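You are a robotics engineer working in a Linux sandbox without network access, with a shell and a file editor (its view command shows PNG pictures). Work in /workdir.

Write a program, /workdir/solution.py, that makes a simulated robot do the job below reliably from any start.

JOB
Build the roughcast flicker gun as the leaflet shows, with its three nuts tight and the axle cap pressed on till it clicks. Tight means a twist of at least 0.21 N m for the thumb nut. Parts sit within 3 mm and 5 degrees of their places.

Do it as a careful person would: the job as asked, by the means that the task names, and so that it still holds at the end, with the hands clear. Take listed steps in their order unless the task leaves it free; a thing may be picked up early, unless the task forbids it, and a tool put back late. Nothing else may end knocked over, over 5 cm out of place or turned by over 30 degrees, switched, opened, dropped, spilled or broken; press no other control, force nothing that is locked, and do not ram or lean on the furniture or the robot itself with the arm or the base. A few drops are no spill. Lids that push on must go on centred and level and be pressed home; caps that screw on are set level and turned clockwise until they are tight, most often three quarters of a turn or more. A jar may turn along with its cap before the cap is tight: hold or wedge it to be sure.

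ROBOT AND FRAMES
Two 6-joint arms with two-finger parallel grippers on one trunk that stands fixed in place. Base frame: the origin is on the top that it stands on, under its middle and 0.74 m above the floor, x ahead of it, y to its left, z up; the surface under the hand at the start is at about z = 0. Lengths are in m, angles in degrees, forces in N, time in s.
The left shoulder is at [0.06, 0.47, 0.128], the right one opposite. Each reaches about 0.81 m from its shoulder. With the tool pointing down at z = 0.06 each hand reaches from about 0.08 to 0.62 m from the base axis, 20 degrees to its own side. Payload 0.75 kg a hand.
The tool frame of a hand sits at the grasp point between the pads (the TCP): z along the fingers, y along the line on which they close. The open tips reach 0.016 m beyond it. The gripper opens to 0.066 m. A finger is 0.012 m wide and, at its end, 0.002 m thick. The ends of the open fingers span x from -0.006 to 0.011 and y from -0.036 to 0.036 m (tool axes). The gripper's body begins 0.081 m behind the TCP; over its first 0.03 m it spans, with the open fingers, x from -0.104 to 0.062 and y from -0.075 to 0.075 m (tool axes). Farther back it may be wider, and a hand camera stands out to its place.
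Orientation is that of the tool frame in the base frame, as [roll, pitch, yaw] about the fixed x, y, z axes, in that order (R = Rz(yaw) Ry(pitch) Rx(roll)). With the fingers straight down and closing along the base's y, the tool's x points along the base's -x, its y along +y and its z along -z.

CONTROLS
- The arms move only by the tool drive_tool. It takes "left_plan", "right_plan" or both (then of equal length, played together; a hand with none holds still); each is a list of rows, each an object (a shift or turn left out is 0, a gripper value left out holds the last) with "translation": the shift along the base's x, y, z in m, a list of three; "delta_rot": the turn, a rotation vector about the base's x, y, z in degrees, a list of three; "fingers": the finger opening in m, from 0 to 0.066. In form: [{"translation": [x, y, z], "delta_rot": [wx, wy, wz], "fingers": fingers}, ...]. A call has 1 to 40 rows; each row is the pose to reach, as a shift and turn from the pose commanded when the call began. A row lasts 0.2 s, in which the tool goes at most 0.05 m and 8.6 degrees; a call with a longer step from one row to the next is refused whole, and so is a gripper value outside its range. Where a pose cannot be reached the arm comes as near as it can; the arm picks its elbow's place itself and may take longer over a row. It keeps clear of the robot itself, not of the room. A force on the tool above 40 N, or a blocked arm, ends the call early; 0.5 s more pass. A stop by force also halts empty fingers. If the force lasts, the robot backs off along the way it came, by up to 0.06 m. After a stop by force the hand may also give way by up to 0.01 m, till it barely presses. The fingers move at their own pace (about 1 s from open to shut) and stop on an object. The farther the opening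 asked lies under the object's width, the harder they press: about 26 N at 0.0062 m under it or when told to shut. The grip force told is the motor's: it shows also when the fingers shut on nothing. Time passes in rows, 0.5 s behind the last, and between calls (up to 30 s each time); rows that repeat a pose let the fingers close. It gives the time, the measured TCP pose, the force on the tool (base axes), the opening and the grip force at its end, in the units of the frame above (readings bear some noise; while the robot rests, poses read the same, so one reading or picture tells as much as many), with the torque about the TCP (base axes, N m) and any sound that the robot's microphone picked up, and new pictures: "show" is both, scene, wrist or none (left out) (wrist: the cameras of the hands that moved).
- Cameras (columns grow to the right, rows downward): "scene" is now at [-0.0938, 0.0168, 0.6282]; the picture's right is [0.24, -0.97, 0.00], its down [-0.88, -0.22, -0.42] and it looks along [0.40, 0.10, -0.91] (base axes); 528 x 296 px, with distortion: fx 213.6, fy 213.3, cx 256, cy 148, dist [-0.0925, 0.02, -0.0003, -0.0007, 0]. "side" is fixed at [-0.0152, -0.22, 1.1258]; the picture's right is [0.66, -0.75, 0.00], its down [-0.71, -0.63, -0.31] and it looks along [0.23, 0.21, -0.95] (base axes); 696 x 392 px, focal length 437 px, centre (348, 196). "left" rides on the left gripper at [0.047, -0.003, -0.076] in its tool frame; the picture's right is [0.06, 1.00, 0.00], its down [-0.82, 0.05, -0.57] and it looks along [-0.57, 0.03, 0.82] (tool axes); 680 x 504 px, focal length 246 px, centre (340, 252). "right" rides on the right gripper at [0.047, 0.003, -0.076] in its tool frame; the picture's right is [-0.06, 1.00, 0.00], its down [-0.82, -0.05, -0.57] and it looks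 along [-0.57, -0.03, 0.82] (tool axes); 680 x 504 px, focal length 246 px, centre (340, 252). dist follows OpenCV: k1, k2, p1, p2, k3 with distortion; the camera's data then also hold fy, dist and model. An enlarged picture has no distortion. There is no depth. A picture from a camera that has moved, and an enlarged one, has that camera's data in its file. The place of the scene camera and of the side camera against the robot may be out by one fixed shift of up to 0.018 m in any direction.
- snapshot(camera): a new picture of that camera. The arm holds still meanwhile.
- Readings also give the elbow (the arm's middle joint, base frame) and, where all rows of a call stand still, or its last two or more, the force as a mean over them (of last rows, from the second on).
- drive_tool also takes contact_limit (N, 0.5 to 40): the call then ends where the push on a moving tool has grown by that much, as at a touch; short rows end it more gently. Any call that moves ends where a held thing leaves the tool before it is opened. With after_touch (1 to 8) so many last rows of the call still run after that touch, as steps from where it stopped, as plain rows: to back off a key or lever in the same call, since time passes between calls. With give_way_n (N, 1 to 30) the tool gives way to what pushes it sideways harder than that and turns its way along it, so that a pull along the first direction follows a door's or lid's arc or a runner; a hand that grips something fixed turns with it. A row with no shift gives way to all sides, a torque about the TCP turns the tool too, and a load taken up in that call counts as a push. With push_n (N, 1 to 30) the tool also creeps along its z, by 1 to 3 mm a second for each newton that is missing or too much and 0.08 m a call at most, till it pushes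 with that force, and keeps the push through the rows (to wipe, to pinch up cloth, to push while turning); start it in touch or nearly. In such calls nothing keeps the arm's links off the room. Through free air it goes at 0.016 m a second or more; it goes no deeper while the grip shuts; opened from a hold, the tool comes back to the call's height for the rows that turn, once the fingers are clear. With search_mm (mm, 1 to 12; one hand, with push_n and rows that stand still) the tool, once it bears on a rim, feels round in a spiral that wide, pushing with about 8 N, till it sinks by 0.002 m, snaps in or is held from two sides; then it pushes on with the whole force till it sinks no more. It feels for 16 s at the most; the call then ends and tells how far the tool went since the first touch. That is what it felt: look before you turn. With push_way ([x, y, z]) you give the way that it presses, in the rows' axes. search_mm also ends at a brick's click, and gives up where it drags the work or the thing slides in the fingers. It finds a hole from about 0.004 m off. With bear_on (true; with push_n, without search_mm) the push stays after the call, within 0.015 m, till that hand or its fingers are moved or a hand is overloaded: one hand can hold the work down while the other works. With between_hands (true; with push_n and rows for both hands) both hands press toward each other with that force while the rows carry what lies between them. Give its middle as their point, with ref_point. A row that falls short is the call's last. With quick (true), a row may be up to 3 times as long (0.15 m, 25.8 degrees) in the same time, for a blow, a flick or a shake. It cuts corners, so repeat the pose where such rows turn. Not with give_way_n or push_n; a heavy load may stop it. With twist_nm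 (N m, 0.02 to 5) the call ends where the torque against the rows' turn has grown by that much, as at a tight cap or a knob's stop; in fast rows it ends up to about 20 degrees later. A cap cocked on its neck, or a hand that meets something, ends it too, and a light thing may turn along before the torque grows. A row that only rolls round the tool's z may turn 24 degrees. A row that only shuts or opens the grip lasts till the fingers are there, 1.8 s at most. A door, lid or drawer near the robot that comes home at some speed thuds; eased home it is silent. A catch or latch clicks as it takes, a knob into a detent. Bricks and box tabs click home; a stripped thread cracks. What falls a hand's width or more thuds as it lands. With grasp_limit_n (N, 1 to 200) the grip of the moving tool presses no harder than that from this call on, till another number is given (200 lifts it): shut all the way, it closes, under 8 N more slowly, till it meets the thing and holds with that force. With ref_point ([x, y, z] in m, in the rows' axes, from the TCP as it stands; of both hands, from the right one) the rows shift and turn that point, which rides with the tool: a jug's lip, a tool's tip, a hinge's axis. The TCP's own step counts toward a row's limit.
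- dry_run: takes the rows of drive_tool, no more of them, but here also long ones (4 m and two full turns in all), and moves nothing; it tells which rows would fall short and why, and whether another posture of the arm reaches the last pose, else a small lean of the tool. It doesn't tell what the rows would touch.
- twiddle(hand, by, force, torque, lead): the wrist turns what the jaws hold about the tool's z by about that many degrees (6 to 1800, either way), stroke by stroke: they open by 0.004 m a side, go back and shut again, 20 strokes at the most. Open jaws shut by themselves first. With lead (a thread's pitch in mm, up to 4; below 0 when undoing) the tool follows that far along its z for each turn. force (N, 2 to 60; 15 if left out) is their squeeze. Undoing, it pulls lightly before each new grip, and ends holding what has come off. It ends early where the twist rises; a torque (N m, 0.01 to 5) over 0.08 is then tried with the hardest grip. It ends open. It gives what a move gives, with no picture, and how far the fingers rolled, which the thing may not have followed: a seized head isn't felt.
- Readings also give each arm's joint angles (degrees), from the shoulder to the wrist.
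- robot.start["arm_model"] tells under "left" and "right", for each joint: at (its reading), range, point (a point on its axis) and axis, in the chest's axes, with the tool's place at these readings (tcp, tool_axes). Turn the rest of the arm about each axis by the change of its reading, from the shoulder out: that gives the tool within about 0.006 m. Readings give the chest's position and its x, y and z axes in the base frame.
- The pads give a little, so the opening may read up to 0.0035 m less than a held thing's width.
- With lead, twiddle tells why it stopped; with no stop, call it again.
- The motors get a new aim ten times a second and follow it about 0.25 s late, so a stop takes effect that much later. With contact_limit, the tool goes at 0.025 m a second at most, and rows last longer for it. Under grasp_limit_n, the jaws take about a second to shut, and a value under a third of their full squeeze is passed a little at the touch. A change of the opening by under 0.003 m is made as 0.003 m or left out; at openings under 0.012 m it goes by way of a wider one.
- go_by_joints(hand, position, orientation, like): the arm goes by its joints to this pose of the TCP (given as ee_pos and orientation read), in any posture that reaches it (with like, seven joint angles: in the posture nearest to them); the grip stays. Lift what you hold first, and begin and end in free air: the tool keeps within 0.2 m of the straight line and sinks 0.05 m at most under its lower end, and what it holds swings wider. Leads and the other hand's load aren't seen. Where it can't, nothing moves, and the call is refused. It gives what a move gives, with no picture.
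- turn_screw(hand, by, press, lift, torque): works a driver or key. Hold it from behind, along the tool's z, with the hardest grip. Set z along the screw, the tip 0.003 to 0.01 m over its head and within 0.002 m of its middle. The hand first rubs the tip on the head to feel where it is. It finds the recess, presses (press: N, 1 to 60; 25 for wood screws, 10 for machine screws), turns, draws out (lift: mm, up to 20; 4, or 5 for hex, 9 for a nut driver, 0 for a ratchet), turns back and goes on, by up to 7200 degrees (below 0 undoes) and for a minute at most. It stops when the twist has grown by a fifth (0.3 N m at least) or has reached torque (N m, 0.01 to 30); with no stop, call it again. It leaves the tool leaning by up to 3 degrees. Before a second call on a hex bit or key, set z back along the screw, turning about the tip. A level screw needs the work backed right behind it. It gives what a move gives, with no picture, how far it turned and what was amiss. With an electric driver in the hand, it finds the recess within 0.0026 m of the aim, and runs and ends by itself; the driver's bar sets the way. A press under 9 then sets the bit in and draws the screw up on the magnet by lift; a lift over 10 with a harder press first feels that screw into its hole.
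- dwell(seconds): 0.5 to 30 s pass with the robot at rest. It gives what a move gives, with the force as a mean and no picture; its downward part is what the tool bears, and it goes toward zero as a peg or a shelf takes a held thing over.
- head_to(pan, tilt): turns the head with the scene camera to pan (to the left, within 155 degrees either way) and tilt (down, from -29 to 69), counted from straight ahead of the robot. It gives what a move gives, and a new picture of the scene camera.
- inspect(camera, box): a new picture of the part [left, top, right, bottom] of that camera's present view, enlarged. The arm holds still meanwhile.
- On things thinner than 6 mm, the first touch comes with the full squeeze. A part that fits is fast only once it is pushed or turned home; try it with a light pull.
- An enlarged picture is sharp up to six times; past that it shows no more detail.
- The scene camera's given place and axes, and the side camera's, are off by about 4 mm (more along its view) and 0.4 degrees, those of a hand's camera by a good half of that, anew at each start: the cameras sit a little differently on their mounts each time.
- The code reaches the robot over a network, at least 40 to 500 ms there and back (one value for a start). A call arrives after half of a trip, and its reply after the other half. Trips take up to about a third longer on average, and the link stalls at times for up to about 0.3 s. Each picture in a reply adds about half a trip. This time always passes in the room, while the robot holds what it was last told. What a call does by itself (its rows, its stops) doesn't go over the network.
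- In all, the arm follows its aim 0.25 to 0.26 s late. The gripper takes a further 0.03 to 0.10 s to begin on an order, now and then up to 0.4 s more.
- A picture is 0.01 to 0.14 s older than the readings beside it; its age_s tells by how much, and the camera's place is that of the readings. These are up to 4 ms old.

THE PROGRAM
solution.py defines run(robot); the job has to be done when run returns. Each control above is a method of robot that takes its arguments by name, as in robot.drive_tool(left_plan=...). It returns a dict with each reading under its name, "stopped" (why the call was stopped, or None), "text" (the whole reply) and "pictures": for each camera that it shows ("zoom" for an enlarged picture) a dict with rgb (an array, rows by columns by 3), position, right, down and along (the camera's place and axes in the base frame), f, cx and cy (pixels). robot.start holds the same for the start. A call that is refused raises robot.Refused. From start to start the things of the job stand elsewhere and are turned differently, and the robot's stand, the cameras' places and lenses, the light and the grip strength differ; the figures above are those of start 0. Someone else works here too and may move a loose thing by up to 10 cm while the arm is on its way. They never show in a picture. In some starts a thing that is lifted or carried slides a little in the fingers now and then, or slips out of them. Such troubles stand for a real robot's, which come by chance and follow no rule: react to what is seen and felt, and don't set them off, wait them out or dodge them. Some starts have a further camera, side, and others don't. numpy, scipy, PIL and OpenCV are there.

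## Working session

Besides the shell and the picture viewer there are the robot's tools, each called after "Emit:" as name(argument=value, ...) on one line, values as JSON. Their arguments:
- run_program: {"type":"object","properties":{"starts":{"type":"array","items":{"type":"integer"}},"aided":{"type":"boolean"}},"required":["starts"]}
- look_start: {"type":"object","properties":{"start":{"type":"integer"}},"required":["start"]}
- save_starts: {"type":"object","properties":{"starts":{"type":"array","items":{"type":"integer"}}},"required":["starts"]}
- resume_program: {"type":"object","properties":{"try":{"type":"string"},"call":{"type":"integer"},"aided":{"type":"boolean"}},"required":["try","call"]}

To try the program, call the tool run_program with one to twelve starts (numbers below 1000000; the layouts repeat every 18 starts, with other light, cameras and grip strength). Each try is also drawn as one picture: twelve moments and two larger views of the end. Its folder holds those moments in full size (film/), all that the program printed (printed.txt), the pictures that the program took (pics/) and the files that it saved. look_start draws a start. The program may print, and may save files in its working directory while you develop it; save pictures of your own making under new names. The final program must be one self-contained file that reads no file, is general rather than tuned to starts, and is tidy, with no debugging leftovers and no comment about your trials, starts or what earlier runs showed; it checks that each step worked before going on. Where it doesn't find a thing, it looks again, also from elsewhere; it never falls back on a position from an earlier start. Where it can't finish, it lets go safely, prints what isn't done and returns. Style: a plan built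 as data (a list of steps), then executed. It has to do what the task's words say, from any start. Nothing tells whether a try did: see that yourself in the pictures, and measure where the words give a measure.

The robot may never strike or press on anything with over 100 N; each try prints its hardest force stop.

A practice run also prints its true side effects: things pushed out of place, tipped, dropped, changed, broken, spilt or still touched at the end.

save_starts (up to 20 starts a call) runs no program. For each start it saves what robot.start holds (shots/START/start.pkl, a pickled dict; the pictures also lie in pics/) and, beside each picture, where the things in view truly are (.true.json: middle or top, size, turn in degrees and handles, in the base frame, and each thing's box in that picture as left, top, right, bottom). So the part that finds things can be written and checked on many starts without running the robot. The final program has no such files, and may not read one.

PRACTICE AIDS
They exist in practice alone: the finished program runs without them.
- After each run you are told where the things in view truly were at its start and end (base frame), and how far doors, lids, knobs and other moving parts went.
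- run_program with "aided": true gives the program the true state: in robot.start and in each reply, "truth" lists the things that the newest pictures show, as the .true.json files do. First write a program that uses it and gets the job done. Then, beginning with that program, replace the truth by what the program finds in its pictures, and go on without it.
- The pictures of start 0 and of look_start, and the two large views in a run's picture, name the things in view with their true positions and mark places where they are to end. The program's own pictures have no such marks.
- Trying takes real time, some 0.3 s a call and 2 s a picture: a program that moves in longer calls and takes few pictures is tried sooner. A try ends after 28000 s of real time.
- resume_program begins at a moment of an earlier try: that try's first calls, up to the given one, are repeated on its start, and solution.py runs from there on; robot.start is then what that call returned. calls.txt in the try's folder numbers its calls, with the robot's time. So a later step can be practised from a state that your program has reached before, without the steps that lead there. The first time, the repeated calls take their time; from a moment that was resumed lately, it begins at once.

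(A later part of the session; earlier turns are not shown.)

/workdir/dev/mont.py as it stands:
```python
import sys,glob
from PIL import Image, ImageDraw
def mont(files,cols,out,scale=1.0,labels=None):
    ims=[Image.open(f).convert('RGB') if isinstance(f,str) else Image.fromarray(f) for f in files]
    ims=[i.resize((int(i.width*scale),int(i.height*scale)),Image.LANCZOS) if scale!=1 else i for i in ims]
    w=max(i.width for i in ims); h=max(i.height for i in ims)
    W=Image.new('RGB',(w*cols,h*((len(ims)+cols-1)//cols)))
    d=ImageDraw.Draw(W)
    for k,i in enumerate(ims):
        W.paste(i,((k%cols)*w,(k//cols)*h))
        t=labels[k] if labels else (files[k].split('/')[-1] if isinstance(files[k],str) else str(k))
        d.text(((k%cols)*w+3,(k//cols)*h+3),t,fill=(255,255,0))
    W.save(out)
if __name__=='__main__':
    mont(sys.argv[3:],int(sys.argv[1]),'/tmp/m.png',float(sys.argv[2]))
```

```bash
cd /workdir; cat src/c_vision.py src/d_arm.py
```

```text
# ---------------------------------------------------------------- vision

Fit = namedtuple('Fit', 'pose score seen spread')


def sample(image, uv, mode=cv2.INTER_LINEAR):
    flat = uv.reshape(-1, uv.shape[-2], 2).astype(np.float32)
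    return cv2.remap(image, flat, None, mode).reshape(uv.shape[:-1] + image.shape[2:])


class View:
    """A pinhole picture and the pose of its camera (x right, y down, z along)."""

    def __init__(self, rgb, pose, f, cx, cy):
        self.rgb, self.pose, self.f, self.cx, self.cy = rgb, pose, f, cx, cy
        self.size = np.array(rgb.shape[1::-1])
        self.cache = {}

    def moved(self, T):
        view = View(self.rgb, T @ self.pose, self.f, self.cx, self.cy)
        view.cache = self.cache
        return view

    def project(self, points):
        c = (points - self.pose[:3, 3]) @ self.pose[:3, :3]
        return c[..., :2] / np.maximum(c[..., 2:], 1e-3) * self.f + (self.cx - 0.5, self.cy - 0.5)

    def rays(self, uv):
        """Directions through pixels, in the camera's frame."""
        return np.c_[(uv - (self.cx - 0.5, self.cy - 0.5)) / self.f, np.ones(len(uv))]

    def shows(self, points, border=3):
        uv = self.project(points)
        return ((uv > border) & (uv < self.size - 1 - border)).all(-1)

    def grain(self, point):
        """Millimetres a pixel at a point."""
        return max(apply(inv(self.pose), point)[2], 30) / self.f

    def gradients(self, step=1):
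        """Doubled-angle colour gradients and the energy to set them against, at 1/step of the size."""
        if ('gradients', step) not in self.cache:
            image = self.rgb.astype(np.float32)
            if step > 1:
                image = cv2.resize(image, None, fx=1 / step, fy=1 / step, interpolation=cv2.INTER_AREA)
            image = cv2.GaussianBlur(image, (0, 0), 0.8)
            gx, gy = cv2.Scharr(image, -1, 1, 0, scale=1 / 32), cv2.Scharr(image, -1, 0, 1, scale=1 / 32)
            add = np.ones((1, 3), np.float32)
            xx, yy, xy = (cv2.transform(a, add) for a in (gx * gx, gy * gy, gx * gy))
            energy, light = xx + yy, cv2.transform(image, add / 3)
            noise = np.median(energy[::4, ::4][light[::4, ::4] > 0])
            floor = 2 * noise + (0.03 * light) ** 2 + 0.5
            self.cache['gradients', step] = cv2.merge([xx - yy, 2 * xy, floor, energy])
        return self.cache['gradients', step]

    def directions(self, step):
        """Edge directions regardless of contrast, spread over about `step` pixels."""
        if ('directions', step) not in self.cache:
            base = max(step // 2, 1)
            g = self.gradients(base)
            field = g[..., :2] / (g[..., 2] + cv2.GaussianBlur(g[..., 3], (0, 0), 1.5))[..., None]
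            self.cache['directions', step] = cv2.GaussianBlur(field, (0, 0), 0.6 * step / base), base
        return self.cache['directions', step]

    def contour(self, shape, T, covers, gap):
        """The edge points of a shape that this view shows, about `gap` pixels apart, in the shape's frame."""
        eye = self.pose[:3, 3]
        points, ways = shape.contour(apply(inv(T), eye), gap * self.grain(apply(T, shape.middle)))
        world = apply(T, points)
        keep = self.shows(world)
        for other, place in covers:
            back = inv(place)
            keep[keep] = ~other.hides(apply(back, eye), apply(back, world[keep]))
        return points[keep], ways[keep]

    def normals(self, T, points, ways):
        uv = self.project(apply(T, points))
        return uv, unit(self.project(apply(T, points + 0.05 * ways)) - uv)[:, ::-1] * (1, -1)

    def peaks(self, uv, normals, span):
        """Offsets and weights of the edges that cross each point's normal."""
        offsets = np.arange(-span - 1, span + 2)
        g = sample(self.gradients(), uv[:, None] + offsets[:, None] * normals[:, None], cv2.INTER_CUBIC)
        along = np.sqrt(np.maximum((g[..., :2] * doubled(normals)[:, None]).sum(2), 0))
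        a, b, c = along[:, :-2], along[:, 1:-1], along[:, 2:]
        peak = (b > a) & (b >= c)
        place = offsets[1:-1] + np.where(peak, 0.5 * (a - c) / np.minimum(a - 2 * b + c, -1e-6), 0)
        against = abs(g[:, 1:-1, 3]) + abs(g[:, 1:-1, 2]) + 0.05 * along.max(1, keepdims=True) ** 2 + 1e-6
        return place, peak * np.minimum(b * b / against, 1) ** 2


def doubled(normals):
    return np.c_[normals[:, 0] ** 2 - normals[:, 1] ** 2, 2 * normals[:, 0] * normals[:, 1]]


def fit(shape, guess, sigma, views, covers=(), pivot=None, count=260):
    """Fits a shape's pose to the edges in the views.

    sigma is the doubt in the guess: shifts along and turns about the shape's axes, at the pivot.
    The score is the share of the expected edges that were found, and `seen` the share in sight.
    """
    sigma = np.asarray(sigma, float)
    at = shift(*(shape.middle if pivot is None else pivot))
    start, back = guess @ at, inv(at)

    def pose(x):
        return start @ twist(x * sigma) @ back

    def edges(x, count):
        found, share, T = [], 0, pose(x)
        for view in views:
            grain = view.grain(apply(T, shape.middle))
            whole = len(shape.contour(apply(inv(T), view.pose[:3, 3]), shape.radius / 8)[0]) * shape.radius / 8 / grain
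            gap = max(min(whole, 4000) / count, 1.5)
            points, ways = view.contour(shape, T, covers, gap)
            if len(points) >= 8:
                found.append((view, points, ways))
                share = max(share, len(points) * gap / whole)
        return found, share

    def linear(x, found):
        for view, points, ways in found:
            uv, normals = view.normals(pose(x), points, ways)
            slopes = np.stack([view.project(apply(pose(x + d), points)) - uv for d in np.eye(6) * 0.01], 2) / 0.01
            yield view, uv, normals, slopes, (slopes * normals[:, :, None]).sum(1)

    def search(x, reach):
        """The best cells of a grid over the region x + reach * [-1, 1]^6, and the region of one cell."""
        rows = list(linear(x, found))
        across = np.concatenate([r[4] for r in rows]) @ reach
        _, size, axes = np.linalg.svd(across / np.sqrt(len(across)), full_matrices=False)
        step = 1
        while np.prod(2 * np.round(size / step) + 1) > 2500:
            step *= 2
        counts = np.round(size / step)
        cell = reach @ axes.T / np.maximum(size / step, 1)
        grid = np.stack(np.meshgrid(*[np.arange(-n, n + 1) for n in counts]), -1).reshape(-1, 6) @ cell.T
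        score = 0
        for view, uv, normals, slopes, _ in rows:
            field, base = view.directions(min(step, 16))
            moved = (uv + 0.5 + (grid @ slopes.reshape(-1, 6).T).reshape(len(grid), -1, 2)) / base - 0.5
            score = score + sample(field, moved).reshape(len(grid), -1) @ doubled(normals).ravel()
        score = score / len(across) - 0.002 / np.sqrt(step) * ((x + grid) ** 2).sum(1)
        return x + grid[score.argmax()], 1.5 * cell, step

    def refine(x, spans):
        for span in spans:
            rows = list(linear(x, found))
            place, weight = map(np.concatenate, zip(*[r[0].peaks(r[1], r[2], span) for r in rows]))
            across, index, d = np.concatenate([r[4] for r in rows]), np.arange(len(place)), np.zeros(6)
            trust = min(1, 60 / len(place))
            for width in np.geomspace(span / 2, max(span / 5, 0.7), 5):
                miss = place - (across @ d)[:, None]
                w = weight * np.exp(-0.5 * (miss / width) ** 2)
                k = w.argmax(1)
                w, miss = w[index, k], miss[index, k]
                info = across.T * (w * trust / width ** 2) @ across + np.eye(6)
                d += np.linalg.solve(info, across.T @ (w * trust / width ** 2 * miss) - x - d)
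            x = x + d
        miss = place - (across @ d)[:, None]
        return x, (np.sqrt(weight) * np.exp(-0.5 * (miss / 1.2) ** 2)).max(1).mean(), info

    x, reach = np.zeros(6), 2.5 * np.eye(6)
    for _ in range(6):
        found, share = edges(x, count // 2)
        if not found:
            return Fit(guess, 0.0, 0.0, sigma)
        x, reach, step = search(x, reach)
        if step <= 2:
            break
    found, share = edges(x, count)
    if not found:
        return Fit(guess, 0.0, 0.0, sigma)
    x, score, info = refine(x, (7, 4, 3))
    return Fit(pose(x), score, share, np.sqrt(np.diag(inv(info))) * sigma)
# ---------------------------------------------------------------- the arms

UPPER_ARM, FOREARM, HAND, ELBOW_SET = 305.9, 300.0, 199.7, 11.22
SHOULDER = {'left': np.array([60, 470, 128.0]), 'right': np.array([60, -470, 128.0])}
MOUNT = {'left': twist((47, -2.9, -75.75, -28.08, -26.46, 83.64)),
         'right': twist((47, 2.9, -75.6, -26.88, -28.54, 90.23))}
JOINT_LOW, JOINT_HIGH = np.array([-175, -104, 2, -175, 5, -175]), np.array([175, 70, 178, 175, 126, 175])
FRICTION = np.array([0.27, 0.55, 0.35, 0.2, 0.1, 0.3])
OPEN = 66.0


def links(side, q):
    """The elbow, the wrist and the tool's pose for the joint angles of an ideal arm."""
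    base = shift(*SHOULDER[side]) @ turn('z', q[0])
    elbow = base @ turn('y', q[1] + ELBOW_SET) @ shift(z=UPPER_ARM)
    wrist = elbow @ turn('y', q[2] - ELBOW_SET) @ shift(z=FOREARM)
    return elbow[:3, 3], wrist[:3, 3], wrist @ turn('z', q[3]) @ turn('y', q[4]) @ turn('z', q[5]) @ shift(z=HAND)


def chain(side, q):
    return links(side, q)[2]


def joints(side, T):
    """The joint angles of an ideal arm for tool poses; NaN where they are out of reach."""
    x, y, z = np.moveaxis(T[..., :3, 3] - HAND * T[..., :3, 2] - SHOULDER[side], -1, 0)
    span, waist, lean = np.sqrt(x * x + y * y + z * z), np.arctan2(y, x), np.arctan2(np.hypot(x, y), z)
    with np.errstate(invalid='ignore'):
        upper = lean - np.arccos((UPPER_ARM ** 2 + span ** 2 - FOREARM ** 2) / (2 * UPPER_ARM * span))
        fore = lean + np.arccos((FOREARM ** 2 + span ** 2 - UPPER_ARM ** 2) / (2 * FOREARM * span))
    cw, sw, cf, sf = np.cos(waist), np.sin(waist), np.cos(fore), np.sin(fore)
    back = np.stack([cw * cf, sw * cf, -sf, -sw, cw, 0 * cw, cw * sf, sw * sf, cf], -1).reshape(x.shape + (3, 3))
    M = back @ T[..., :3, :3]
    q = np.stack([waist, upper, fore - upper, np.arctan2(M[..., 1, 2], M[..., 0, 2]),
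                  np.arccos(np.clip(M[..., 2, 2], -1, 1)), np.arctan2(M[..., 2, 1], -M[..., 2, 0])], -1)
    return np.degrees(q) + (0, -ELBOW_SET, ELBOW_SET, 0, 0, 0)


def pointing(heading, tilt=0.0):
    """A tool that points down, leant by tilt toward heading. With tilt above 0 its camera is underneath."""
    return turn('z', heading) @ turn('y', 180 - tilt)


def camera_pose(picture):
    T = shift(*np.array(picture['position']) * 1000)
    T[:3, :3] = Rotation.from_matrix(np.c_[picture['right'], picture['down'], picture['along']]).as_matrix()
    return T


class Flaws:
    """How an arm differs from its readings: joint offsets, sag, the camera's seat and the arm's stand."""
    DOUBT = np.array([3.0] * 6 + [0.4, 0.6, 0.2] + [2.5] * 3 + [0.25] * 3 + [6, 6, 1.5])
    USUAL = np.array([0.0] * 6 + [0.1, -0.5, 0] + [0] * 9)

    def __init__(self, side, values=USUAL):
        self.side, self.values = side, np.array(values)
        self.mount = twist(values[9:15]) @ MOUNT[side]
        self.stand = shift(*values[15:])

    def bend(self, q):
        upper, fore = np.radians(q[..., 1] + ELBOW_SET), np.radians(q[..., 1] + q[..., 2])
        roll, pitch = np.radians(q[..., 3]), np.radians(q[..., 4])
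        hand = np.sin(fore) * np.cos(pitch) + np.cos(fore) * np.sin(pitch) * np.cos(roll)
        bend = np.zeros(q.shape) + self.values[:6]
        bend[..., 1] += self.values[6] * (np.sin(upper) + 0.55 * np.sin(fore) + 0.1 * hand)
        bend[..., 2] += self.values[7] * (np.sin(fore) + 0.2 * hand)
        bend[..., 4] += self.values[8] * hand
        return bend

    def tool(self, q):
        return self.stand @ chain(self.side, q + self.bend(q))

    def camera(self, q):
        return self.tool(q) @ self.mount

    def solve(self, T):
        q = joints(self.side, inv(self.stand) @ T)
        return q - self.bend(q - self.bend(q))


class Arm:
    """One arm: true poses from its readings, and moves that allow for the friction in its joints."""

    def __init__(self, rig, side):
        self.rig, self.side, self.flaws = rig, side, Flaws(side)
        self.offset, self.offsets = np.zeros(3), 0
        self.trim, self.sense = np.array([0, -1, -0.3, 0, -0.2, 0]), np.zeros(6)
        self.read(rig.robot.start)
        self.aim, self.goal = chain(side, self.q), self.q

    def read(self, reply):
        T = shift(*np.array(reply[self.side + '_ee_pos']) * 1000)
        T[:3, :3] = Rotation.from_euler('xyz', reply[self.side + '_orientation'], degrees=True).as_matrix()
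        picture = (reply.get('pictures') or {}).get(self.side)
        if picture:
            self.offsets += 1
            self.offset += (T[:3, 3] - self.told(picture)[:3, 3] - self.offset) / self.offsets
        self.q = joints(self.side, shift(*-self.offset) @ T)
        self.width = reply[self.side + '_width'] * 1000
        self.force = np.array(reply[self.side + '_contact_force'])

    def told(self, picture):
        return camera_pose(picture) @ inv(MOUNT[self.side])

    @property
    def tool(self):
        return self.flaws.tool(self.q)

    def jaws(self, tool=None, width=None):
        tool, width = self.tool if tool is None else tool, self.width if width is None else width
        return [(finger, tool @ shift(y=s * width / 2)) for finger, s in zip(FINGERS, (1, -1))]

    def look(self, points=None):
        """A picture from the hand, enlarged on the points if there are any."""
        if points is None:
            picture = self.rig.call('snapshot', camera=self.side)['pictures'][self.side]
        else:
            lens = self.rig.robot.start['pictures'][self.side]
            picture = self.rig.enlarge(self.side, as_view(lens, self.flaws.camera(self.q)), points)
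        self.q = joints(self.side, self.told(picture))
        return as_view(picture, self.flaws.camera(self.q))

    def reset(self, q):
        """Goes to the joint angles in free air, so that the commanded pose is known again."""
        self.aim, self.goal, self.sense = chain(self.side, q + self.trim), q, np.zeros(6)
        self.rig.call('go_by_joints', hand=self.side, position=(self.aim[:3, 3] / 1000).tolist(),
                      orientation=Rotation.from_matrix(self.aim[:3, :3]).as_euler('xyz', degrees=True).tolist())

    def send(self, aims, fingers=None, **options):
        """Plays commanded poses, one a row."""
        while aims:
            rows = []
            for aim in aims[:40]:
                spin = Rotation.from_matrix(aim[:3, :3] @ self.aim[:3, :3].T).as_rotvec(degrees=True)
                if norm(spin) > 150:
                    break
                rows.append({'translation': ((aim - self.aim)[:3, 3] / 1000).tolist(), 'delta_rot': spin.tolist()})
            if fingers is not None:
                rows[0]['fingers'] = float(np.clip(fingers, 0, OPEN)) / 1000
            reply = self.rig.call('drive_tool', **{self.side + '_plan': rows}, **options)
            self.aim, aims = aims[len(rows) - 1], aims[len(rows):]
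            if reply['stopped']:
                self.aim, self.goal, self.sense = chain(self.side, self.q), self.q, np.zeros(6)
                break
        return reply

    def play(self, path, pace=40.0, free=True, rest=0, **options):
        """Follows joint angles at `pace` mm a row. In free air the end teaches what the joints lag."""
        aims, command, moved = [], joints(self.side, self.aim), np.zeros(6, bool)
        for q in path:
            if np.isnan(q).any():
                raise Trouble('the %s arm cannot reach a pose' % self.side)
            change = abs(q - self.goal) > 0.02
            self.sense, moved = np.where(change, np.sign(q - self.goal), self.sense), moved | change
            target = q + self.trim + self.sense * FRICTION
            bare = untwist(inv(chain(self.side, self.goal)) @ chain(self.side, q))
            count = int(np.ceil(max(norm(bare[:3]) / pace, norm(bare[3:]) / 7.5, abs(q - self.goal).max() / 12, 1e-3)))
            while True:
                steps = [chain(self.side, command + (target - command) * (k + 1) / count) for k in range(count)]
                gaps = np.array([untwist(inv(a) @ b) for a, b in zip([chain(self.side, command)] + steps, steps)])
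                if norm(gaps[:, :3], axis=1).max() < 48 and norm(gaps[:, 3:], axis=1).max() < 8.4:
                    break
                count += 1
            aims, command, self.goal = aims + steps, target, q
        reply = self.send(aims + aims[-1:] * rest, **options)
        if free and reply['stopped']:
            raise Trouble('the %s arm was stopped: %s' % (self.side, reply['stopped']))
        if free:
            self.trim = self.trim + 0.7 * moved * np.clip(self.goal - self.q, -1.5, 1.5)
        return reply

    def line(self, T, start=None, step=15.0):
        """Joint angles along a straight way to a true pose."""
        start = self.flaws.tool(self.goal) if start is None else start
        way, spin = (T - start)[:3, 3], untwist(T @ inv(start))[3:]
        count = int(np.ceil(max(norm(way) / step, norm(spin) / 7, 1e-3)))
        poses = []
        for k in np.arange(1, count + 1) / count:
            poses.append(twist(np.r_[0, 0, 0, spin * k]) @ start)
            poses[-1][:3, 3] = start[:3, 3] + way * k
        return self.flaws.solve(np.array(poses))

    def move(self, T, pace=25.0, **options):
        return self.play(self.line(T, step=max(pace, 5)), pace, **options)

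    def grip(self, width, **options):
        return self.send([self.aim], fingers=width, **options)


def as_view(picture, pose):
    return View(np.ascontiguousarray(picture['rgb']), pose, picture['f'], picture['cx'], picture['cy'])
```

```bash
cd /workdir; cat src/e_rig.py dev/logger.py dev/build.py dev/look.py /tmp/body.py
```

```text
# ---------------------------------------------------------------- the robot as a whole

TABLE = (-60, 760), (-580, 830)


class Rig:
    """Both arms and the head camera, all calibrated against the grain of the table top."""

    def __init__(self, robot):
        self.robot, self.heard = robot, ''
        self.arms = {side: Arm(self, side) for side in SHOULDER}
        self.lens, self.head_flaw = None, np.eye(4)

    def call(self, name, **arguments):
        reply = getattr(self.robot, name)(**arguments)
        if 'left_ee_pos' in reply:
            for arm in self.arms.values():
                arm.read(reply)
        return reply

    def enlarge(self, camera, view, points, zoom=None, bulge=0.0):
        uv = view.project(np.asarray(points, float)) - (view.cx, view.cy)
        uv = uv * (1 + bulge * np.minimum((uv ** 2).sum(1, keepdims=True) / view.f ** 2, 1.5)) + (view.cx, view.cy)
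        low, high = np.clip(uv.min(0), 0, view.size), np.clip(uv.max(0), 0, view.size)
        size = view.size / (zoom or np.clip((view.size / (high - low + 1)).min(), 1.05, 6))
        corner = np.clip((low + high - size) / 2, 0, view.size - size)
        return self.call('inspect', camera=camera, box=np.r_[corner, corner + size].tolist())['pictures']['zoom']

    def head_view(self, picture):
        return as_view(picture, self.head_flaw @ camera_pose(picture))

    def head_look(self, points, zoom=None):
        return self.head_view(self.enlarge('scene', self.head_view(self.lens), points, zoom, 0.85 * self.lens['dist'][0]))

    def overview(self):
        """Enlarged pictures of the whole table, joined into one view that looks straight down from the head."""
        eye = self.head_view(self.lens).pose[:3, 3]
        size = [int(b - a) for a, b in TABLE]
        pose = shift(*eye) @ turn('z', -90) @ turn('x', 180)
        whole = View(np.zeros((*size, 3), np.uint8), pose, eye[2], TABLE[1][1] - eye[1], TABLE[0][1] - eye[0])
        x, y = np.meshgrid(TABLE[0][1] - np.arange(size[0]) - 0.5, TABLE[1][1] - np.arange(size[1]) - 0.5, indexing='ij')
        ground = np.stack([x, y, 0 * x], -1)
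        total, weight = np.zeros((*size, 3), np.float32), np.zeros(size, np.float32)
        for tile in self.tiles(ground[::40, ::40].reshape(-1, 3)):
            uv = tile.project(ground)
            share = np.clip(np.minimum(uv, tile.size - 1 - uv).min(-1) - 1, 0, 12).astype(np.float32)
            total += sample(tile.rgb, uv, cv2.INTER_CUBIC) * share[..., None]
            weight += share
        whole.rgb = (total / np.maximum(weight, 1e-3)[..., None]).astype(np.uint8)
        return whole

    def tiles(self, points, zoom=3.6):
        lens = self.head_view(self.lens)
        uv = lens.project(points) - (lens.cx, lens.cy)
        uv = uv * (1 + 0.85 * self.lens['dist'][0] * np.minimum((uv ** 2).sum(1, keepdims=True) / lens.f ** 2, 1.5))
        uv, size = np.clip(uv + (lens.cx, lens.cy), 0, lens.size), lens.size / zoom

        def spread(values, width):
            count = int(np.ceil(max(np.ptp(values) - width, 0) / (0.9 * width))) + 1
            return np.linspace(values.min(), max(values.max() - width, values.min()), count)

        for top in spread(uv[:, 1], size[1]):
            for left in spread(uv[abs(uv[:, 1] - top - size[1] / 2) <= size[1] / 2 + 1, 0], size[0]):
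                corner = np.minimum((left, top), lens.size - size)
                reply = self.call('inspect', camera='scene', box=np.r_[corner, corner + size].tolist())
                yield self.head_view(reply['pictures']['zoom'])

    def posture(self, side, x, y, z, swing=0.0, tilt=0.0):
        """Joint angles for a place given as for the left arm; swing turns the tool from the arm's own heading."""
        s = 1 if side == 'left' else -1
        heading = np.degrees(np.arctan2(s * y - SHOULDER[side][1], x - SHOULDER[side][0]))
        return self.arms[side].flaws.solve(shift(x, s * y, z) @ pointing(heading + s * swing, tilt))

    def rest(self, side):
        return self.posture(side, 270, 370, 310)
import pickle,time,traceback,os
np.set_printoptions(precision=2,suppress=True,linewidth=200)
class Logged:
    def __init__(s,r): s._r=r; s.start=r.start; s.Refused=r.Refused; s.log=[]; s.tag=''
    def __getattr__(s,n):
        if n.startswith('_'): raise AttributeError(n)
        def f(**kw):
            t=time.time(); r=getattr(s._r,n)(**kw); s.log.append((n,s.tag,kw,r,time.time()-t)); return r
        return f
    def save(s): pickle.dump((s.start,s.log),open('log.pkl','wb'))
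def run(robot):
    r=Logged(robot); t=time.time(); print('wall start',t)
    try: go(r)
    except Exception: traceback.print_exc()
    finally: r.save(); print('wall',time.time()-t,'cpu',time.process_time(),'calls',len(r.log))
# python3 dev/build.py body.py : library + dev logger + test body -> solution.py
import sys,glob
src='\n\n'.join(open(f).read().rstrip('\n')+'\n' for f in sorted(glob.glob('/workdir/src/*.py')))
if len(sys.argv)>1:
    src+='\n\n'+open('/workdir/dev/logger.py').read()+'\n'+open(sys.argv[1]).read()
open('/workdir/solution.py','w').write(src)
compile(src,'solution.py','exec')
# dev helpers: load sources, start-2 views, overlays
import sys,glob,pickle,time
sys.path.insert(0,'/workdir/dev')
for f in sorted(glob.glob('/workdir/src/*.py')): exec(compile(open(f).read(),f,'exec'))
from mont import mont
np.set_printoptions(precision=2,suppress=True,linewidth=200)
def gam(im,g=0.7): return (255*(im/255.)**g).astype(np.uint8)
def overlay(view,things,covers=(),g=0.7,crop=False,gap=5,out=None):
    im=gam(view.rgb,g).copy(); allp=[]
    k=1
    for sh,T in things:
        P,D=view.contour(sh,T,list(covers)+[t for t in things if t[1] is not T],gap)
        if len(P): allp.append(view.project(apply(T,P)))
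    if crop and allp:
        a=np.concatenate(allp); x0,y0=np.maximum(a.min(0)-25,0).astype(int); x1,y1=(a.max(0)+25).astype(int)
        im=im[y0:y1,x0:x1]; k=min(680/im.shape[1],504/im.shape[0]); im=cv2.resize(im,None,fx=k,fy=k,interpolation=cv2.INTER_CUBIC)
        allp=[(p-(x0,y0)+.5)*k-.5 for p in allp]
    cols=[(0,255,0),(255,0,255),(0,255,255),(255,255,0),(255,60,60)]
    for i,p in enumerate(allp):
        for u in p: cv2.circle(im,(int(u[0]*16),int(u[1]*16)),13,cols[i%5],-1,cv2.LINE_AA,4)
    return im
def old_views():
    V=pickle.load(open('/workdir/dev/views2.pkl','rb')); o={}
    for k,v in V.items():
        T=np.eye(4); T[:3,:3]=v['R']; T[:3,3]=v['t']*1000
        o[k]=View(v['rgb'],T,v['f'],v['cx'],v['cy']); o[k].src=v
    return o
def rect(v,T,half,res,grid=10,g=0.6):
    n=int(2*half/res); a=(np.arange(n)+.5)*res-half
    P=apply(T,np.stack(list(np.meshgrid(a,-a))+[np.zeros((n,n))],-1))
    uv=v.project(P).astype(np.float32)
    im=gam(cv2.remap(v.rgb,uv[...,0],uv[...,1],cv2.INTER_CUBIC),g)
    if grid:
        gg=im.copy()
        for s in np.arange(-int(half/grid),int(half/grid)+1):
            i=int((s*grid+half)/res); col=(255,0,0) if s==0 else (0,255,0)
            cv2.line(gg,(i,0),(i,n),col); cv2.line(gg,(0,i),(n,i),col)
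        im=cv2.addWeighted(im,0.7,gg,0.3,0)
    return im
def go(r):
    print(os.getcwd(), os.path.exists('/workdir/dev/logger.py'), os.cpu_count())
    rig=Rig(r)
    for s,a in rig.arms.items():
        a.reset(a.flaws.solve(shift(z=25)@a.tool))
        a.play([rig.posture(s,270,370,310)])
    r.tag='head'
    rig.lens=rig.call('head_to',pan=5,tilt=62)['pictures']['scene']
    r.tag='tiles'
    o=rig.overview(); cv2.imwrite('overview.png',o.rgb[...,::-1])
    for s,a in rig.arms.items():
        for p in ((360,380,240,-20,20),(300,200,235,0,0),(200,150,235,-50,0),(330,90,240,90,0),(310,100,240,155,0),(330,50,240,150,-30),(320,50,330,0,30),(300,100,240,30,15),(300,110,240,-100,0),(240,240,230,-160,0)):
            q=rig.posture(s,*p); r.tag='cal'
            g=a.goal; a.play([q],rest=1); print(s,q,'err',a.q-q,'trim',a.trim)
            a.look()
        r.tag=''; a.play([rig.rest(s)])
```

```bash
cd /workdir; ls runs/008_start0 runs/008_start5 runs/008_start9; cat runs/008_start0/printed.txt | head -60; python3 dev/mont.py 3 0.5 runs/008_start0/overview.png runs/008_start5/overview.png runs/008_start9/overview.png
```

```text
runs/008_start0:
calls.txt
film
film.png
log.pkl
overview.png
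pics
printed.txt
solution.py

runs/008_start5:
calls.txt
film
film.png
log.pkl
overview.png
pics
printed.txt
solution.py

runs/008_start9:
calls.txt
film
film.png
log.pkl
overview.png
pics
printed.txt
solution.py
wall start 1798117279.484318
/workdir/runs/008_start0 True 2
left [-11.34 -20.64 111.54  -8.88  71.59  26.83] err [-0.14 -0.03  0.48  0.17 -0.25 -0.14] trim [ 0.2  -0.45 -0.6  -0.12 -0.06  0.25]
left [-48.37   0.27  88.81  -0.    91.34  -0.  ] err [ 0.31  0.33 -0.1  -0.09 -0.06  0.54] trim [-0.01 -0.68 -0.53 -0.05 -0.03 -0.13]
left [-66.37  -2.01  91.52  -0.    90.92  50.  ] err [ 0.05  0.07 -0.1   0.04  0.02 -0.12] trim [-0.05 -0.73 -0.46 -0.05 -0.04 -0.05]
left [-54.61  22.87  56.22   0.   101.28 -90.  ] err [-0.03  0.46 -0.24  0.1   0.3   0.19] trim [-0.03 -1.06 -0.3  -0.05 -0.25 -0.18]
left [ -55.95   18.03   63.72    0.     98.64 -155.  ] err [-0.02  0.16  0.19  0.12 -0.25 -0.15] trim [-0.02 -1.17 -0.43 -0.05 -0.08 -0.07]
left [ -50.37   10.94   79.16  -19.07   66.76 -139.2 ] err [-0.17 -0.32  0.5   0.28 -0.22 -0.48] trim [ 0.1  -0.95 -0.78 -0.25  0.08  0.26]
left [-58.24   9.26  64.01  -0.    77.17   0.  ] err [ 0.21 -0.22  0.45 -0.19 -0.07  0.19] trim [-0.05 -0.79 -1.09 -0.12  0.12  0.13]
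left [-60.76   7.27  80.3    8.38  80.39 -34.23] err [-0.   -0.07 -0.41 -0.09  0.1   0.18] trim [-0.05 -0.75 -0.81 -0.05  0.05  0.  ]
left [-56.31  14.87  68.41  -0.    97.12 100.  ] err [-0.08 -0.14  0.27 -0.23 -0.09  0.18] trim [ 0.01 -0.65 -1.    0.11  0.11 -0.12]
left [-51.95 -12.75 103.98  -0.    89.22 160.  ] err [ 0.02 -0.15 -0.38 -0.13  0.14 -0.23] trim [-0.   -0.55 -0.73  0.11  0.01  0.04]
right [ 11.34 -20.64 111.54   8.88  71.59 -26.83] err [ 0.03  0.09  0.51 -0.05 -0.23 -0.11] trim [-0.28 -0.58 -0.59  0.19  0.01 -0.25]
right [48.37  0.27 88.81  0.   91.34  0.  ] err [-0.22  0.11 -0.1   0.1   0.27 -0.25] trim [-0.12 -0.66 -0.52  0.12 -0.18 -0.08]
right [ 66.37  -2.01  91.52   0.    90.92 -50.  ] err [-0.23  0.14 -0.15 -0.1  -0.08 -0.06] trim [ 0.04 -0.76 -0.41  0.12 -0.13 -0.03]
right [ 54.61  22.87  56.22  -0.   101.28  90.  ] err [ 0.18  0.19  0.3  -0.3  -0.17  0.04] trim [-0.09 -0.89 -0.62  0.12 -0.01 -0.06]
right [ 55.95  18.03  63.72  -0.    98.64 155.  ] err [-0.21 -0.07  0.49 -0.22 -0.59 -0.28] trim [ 0.05 -0.84 -0.97  0.12  0.4   0.14]
right [ 50.37  10.94  79.16  19.07  66.76 139.2 ] err [ 0.15  0.31 -0.55 -0.21  0.67  0.38] trim [-0.05 -1.06 -0.59  0.26 -0.07 -0.13]
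right [58.24  9.26 64.01  0.   77.17 -0.  ] err [-0.16 -0.2   0.45  0.32  0.02 -0.26] trim [ 0.07 -0.91 -0.9   0.04 -0.08  0.06]
right [60.76  7.27 80.3  -8.38 80.39 34.23] err [-0.08 -0.12 -0.26 -0.04  0.22 -0.04] trim [ 0.12 -0.83 -0.72  0.07 -0.24  0.08]
right [  56.31   14.87   68.41    0.     97.12 -100.  ] err [ 0.2  -0.09  0.25 -0.02 -0.46 -0.09] trim [-0.02 -0.76 -0.9   0.09  0.08  0.15]
right [  51.95  -12.75  103.98    0.     89.22 -160.  ] err [ 0.15 -0.3  -0.32  0.18 -0.22  0.4 ] trim [-0.12 -0.56 -0.68  0.09  0.24 -0.13]
wall 41.483840465545654 cpu 2.135684376 calls 64
```

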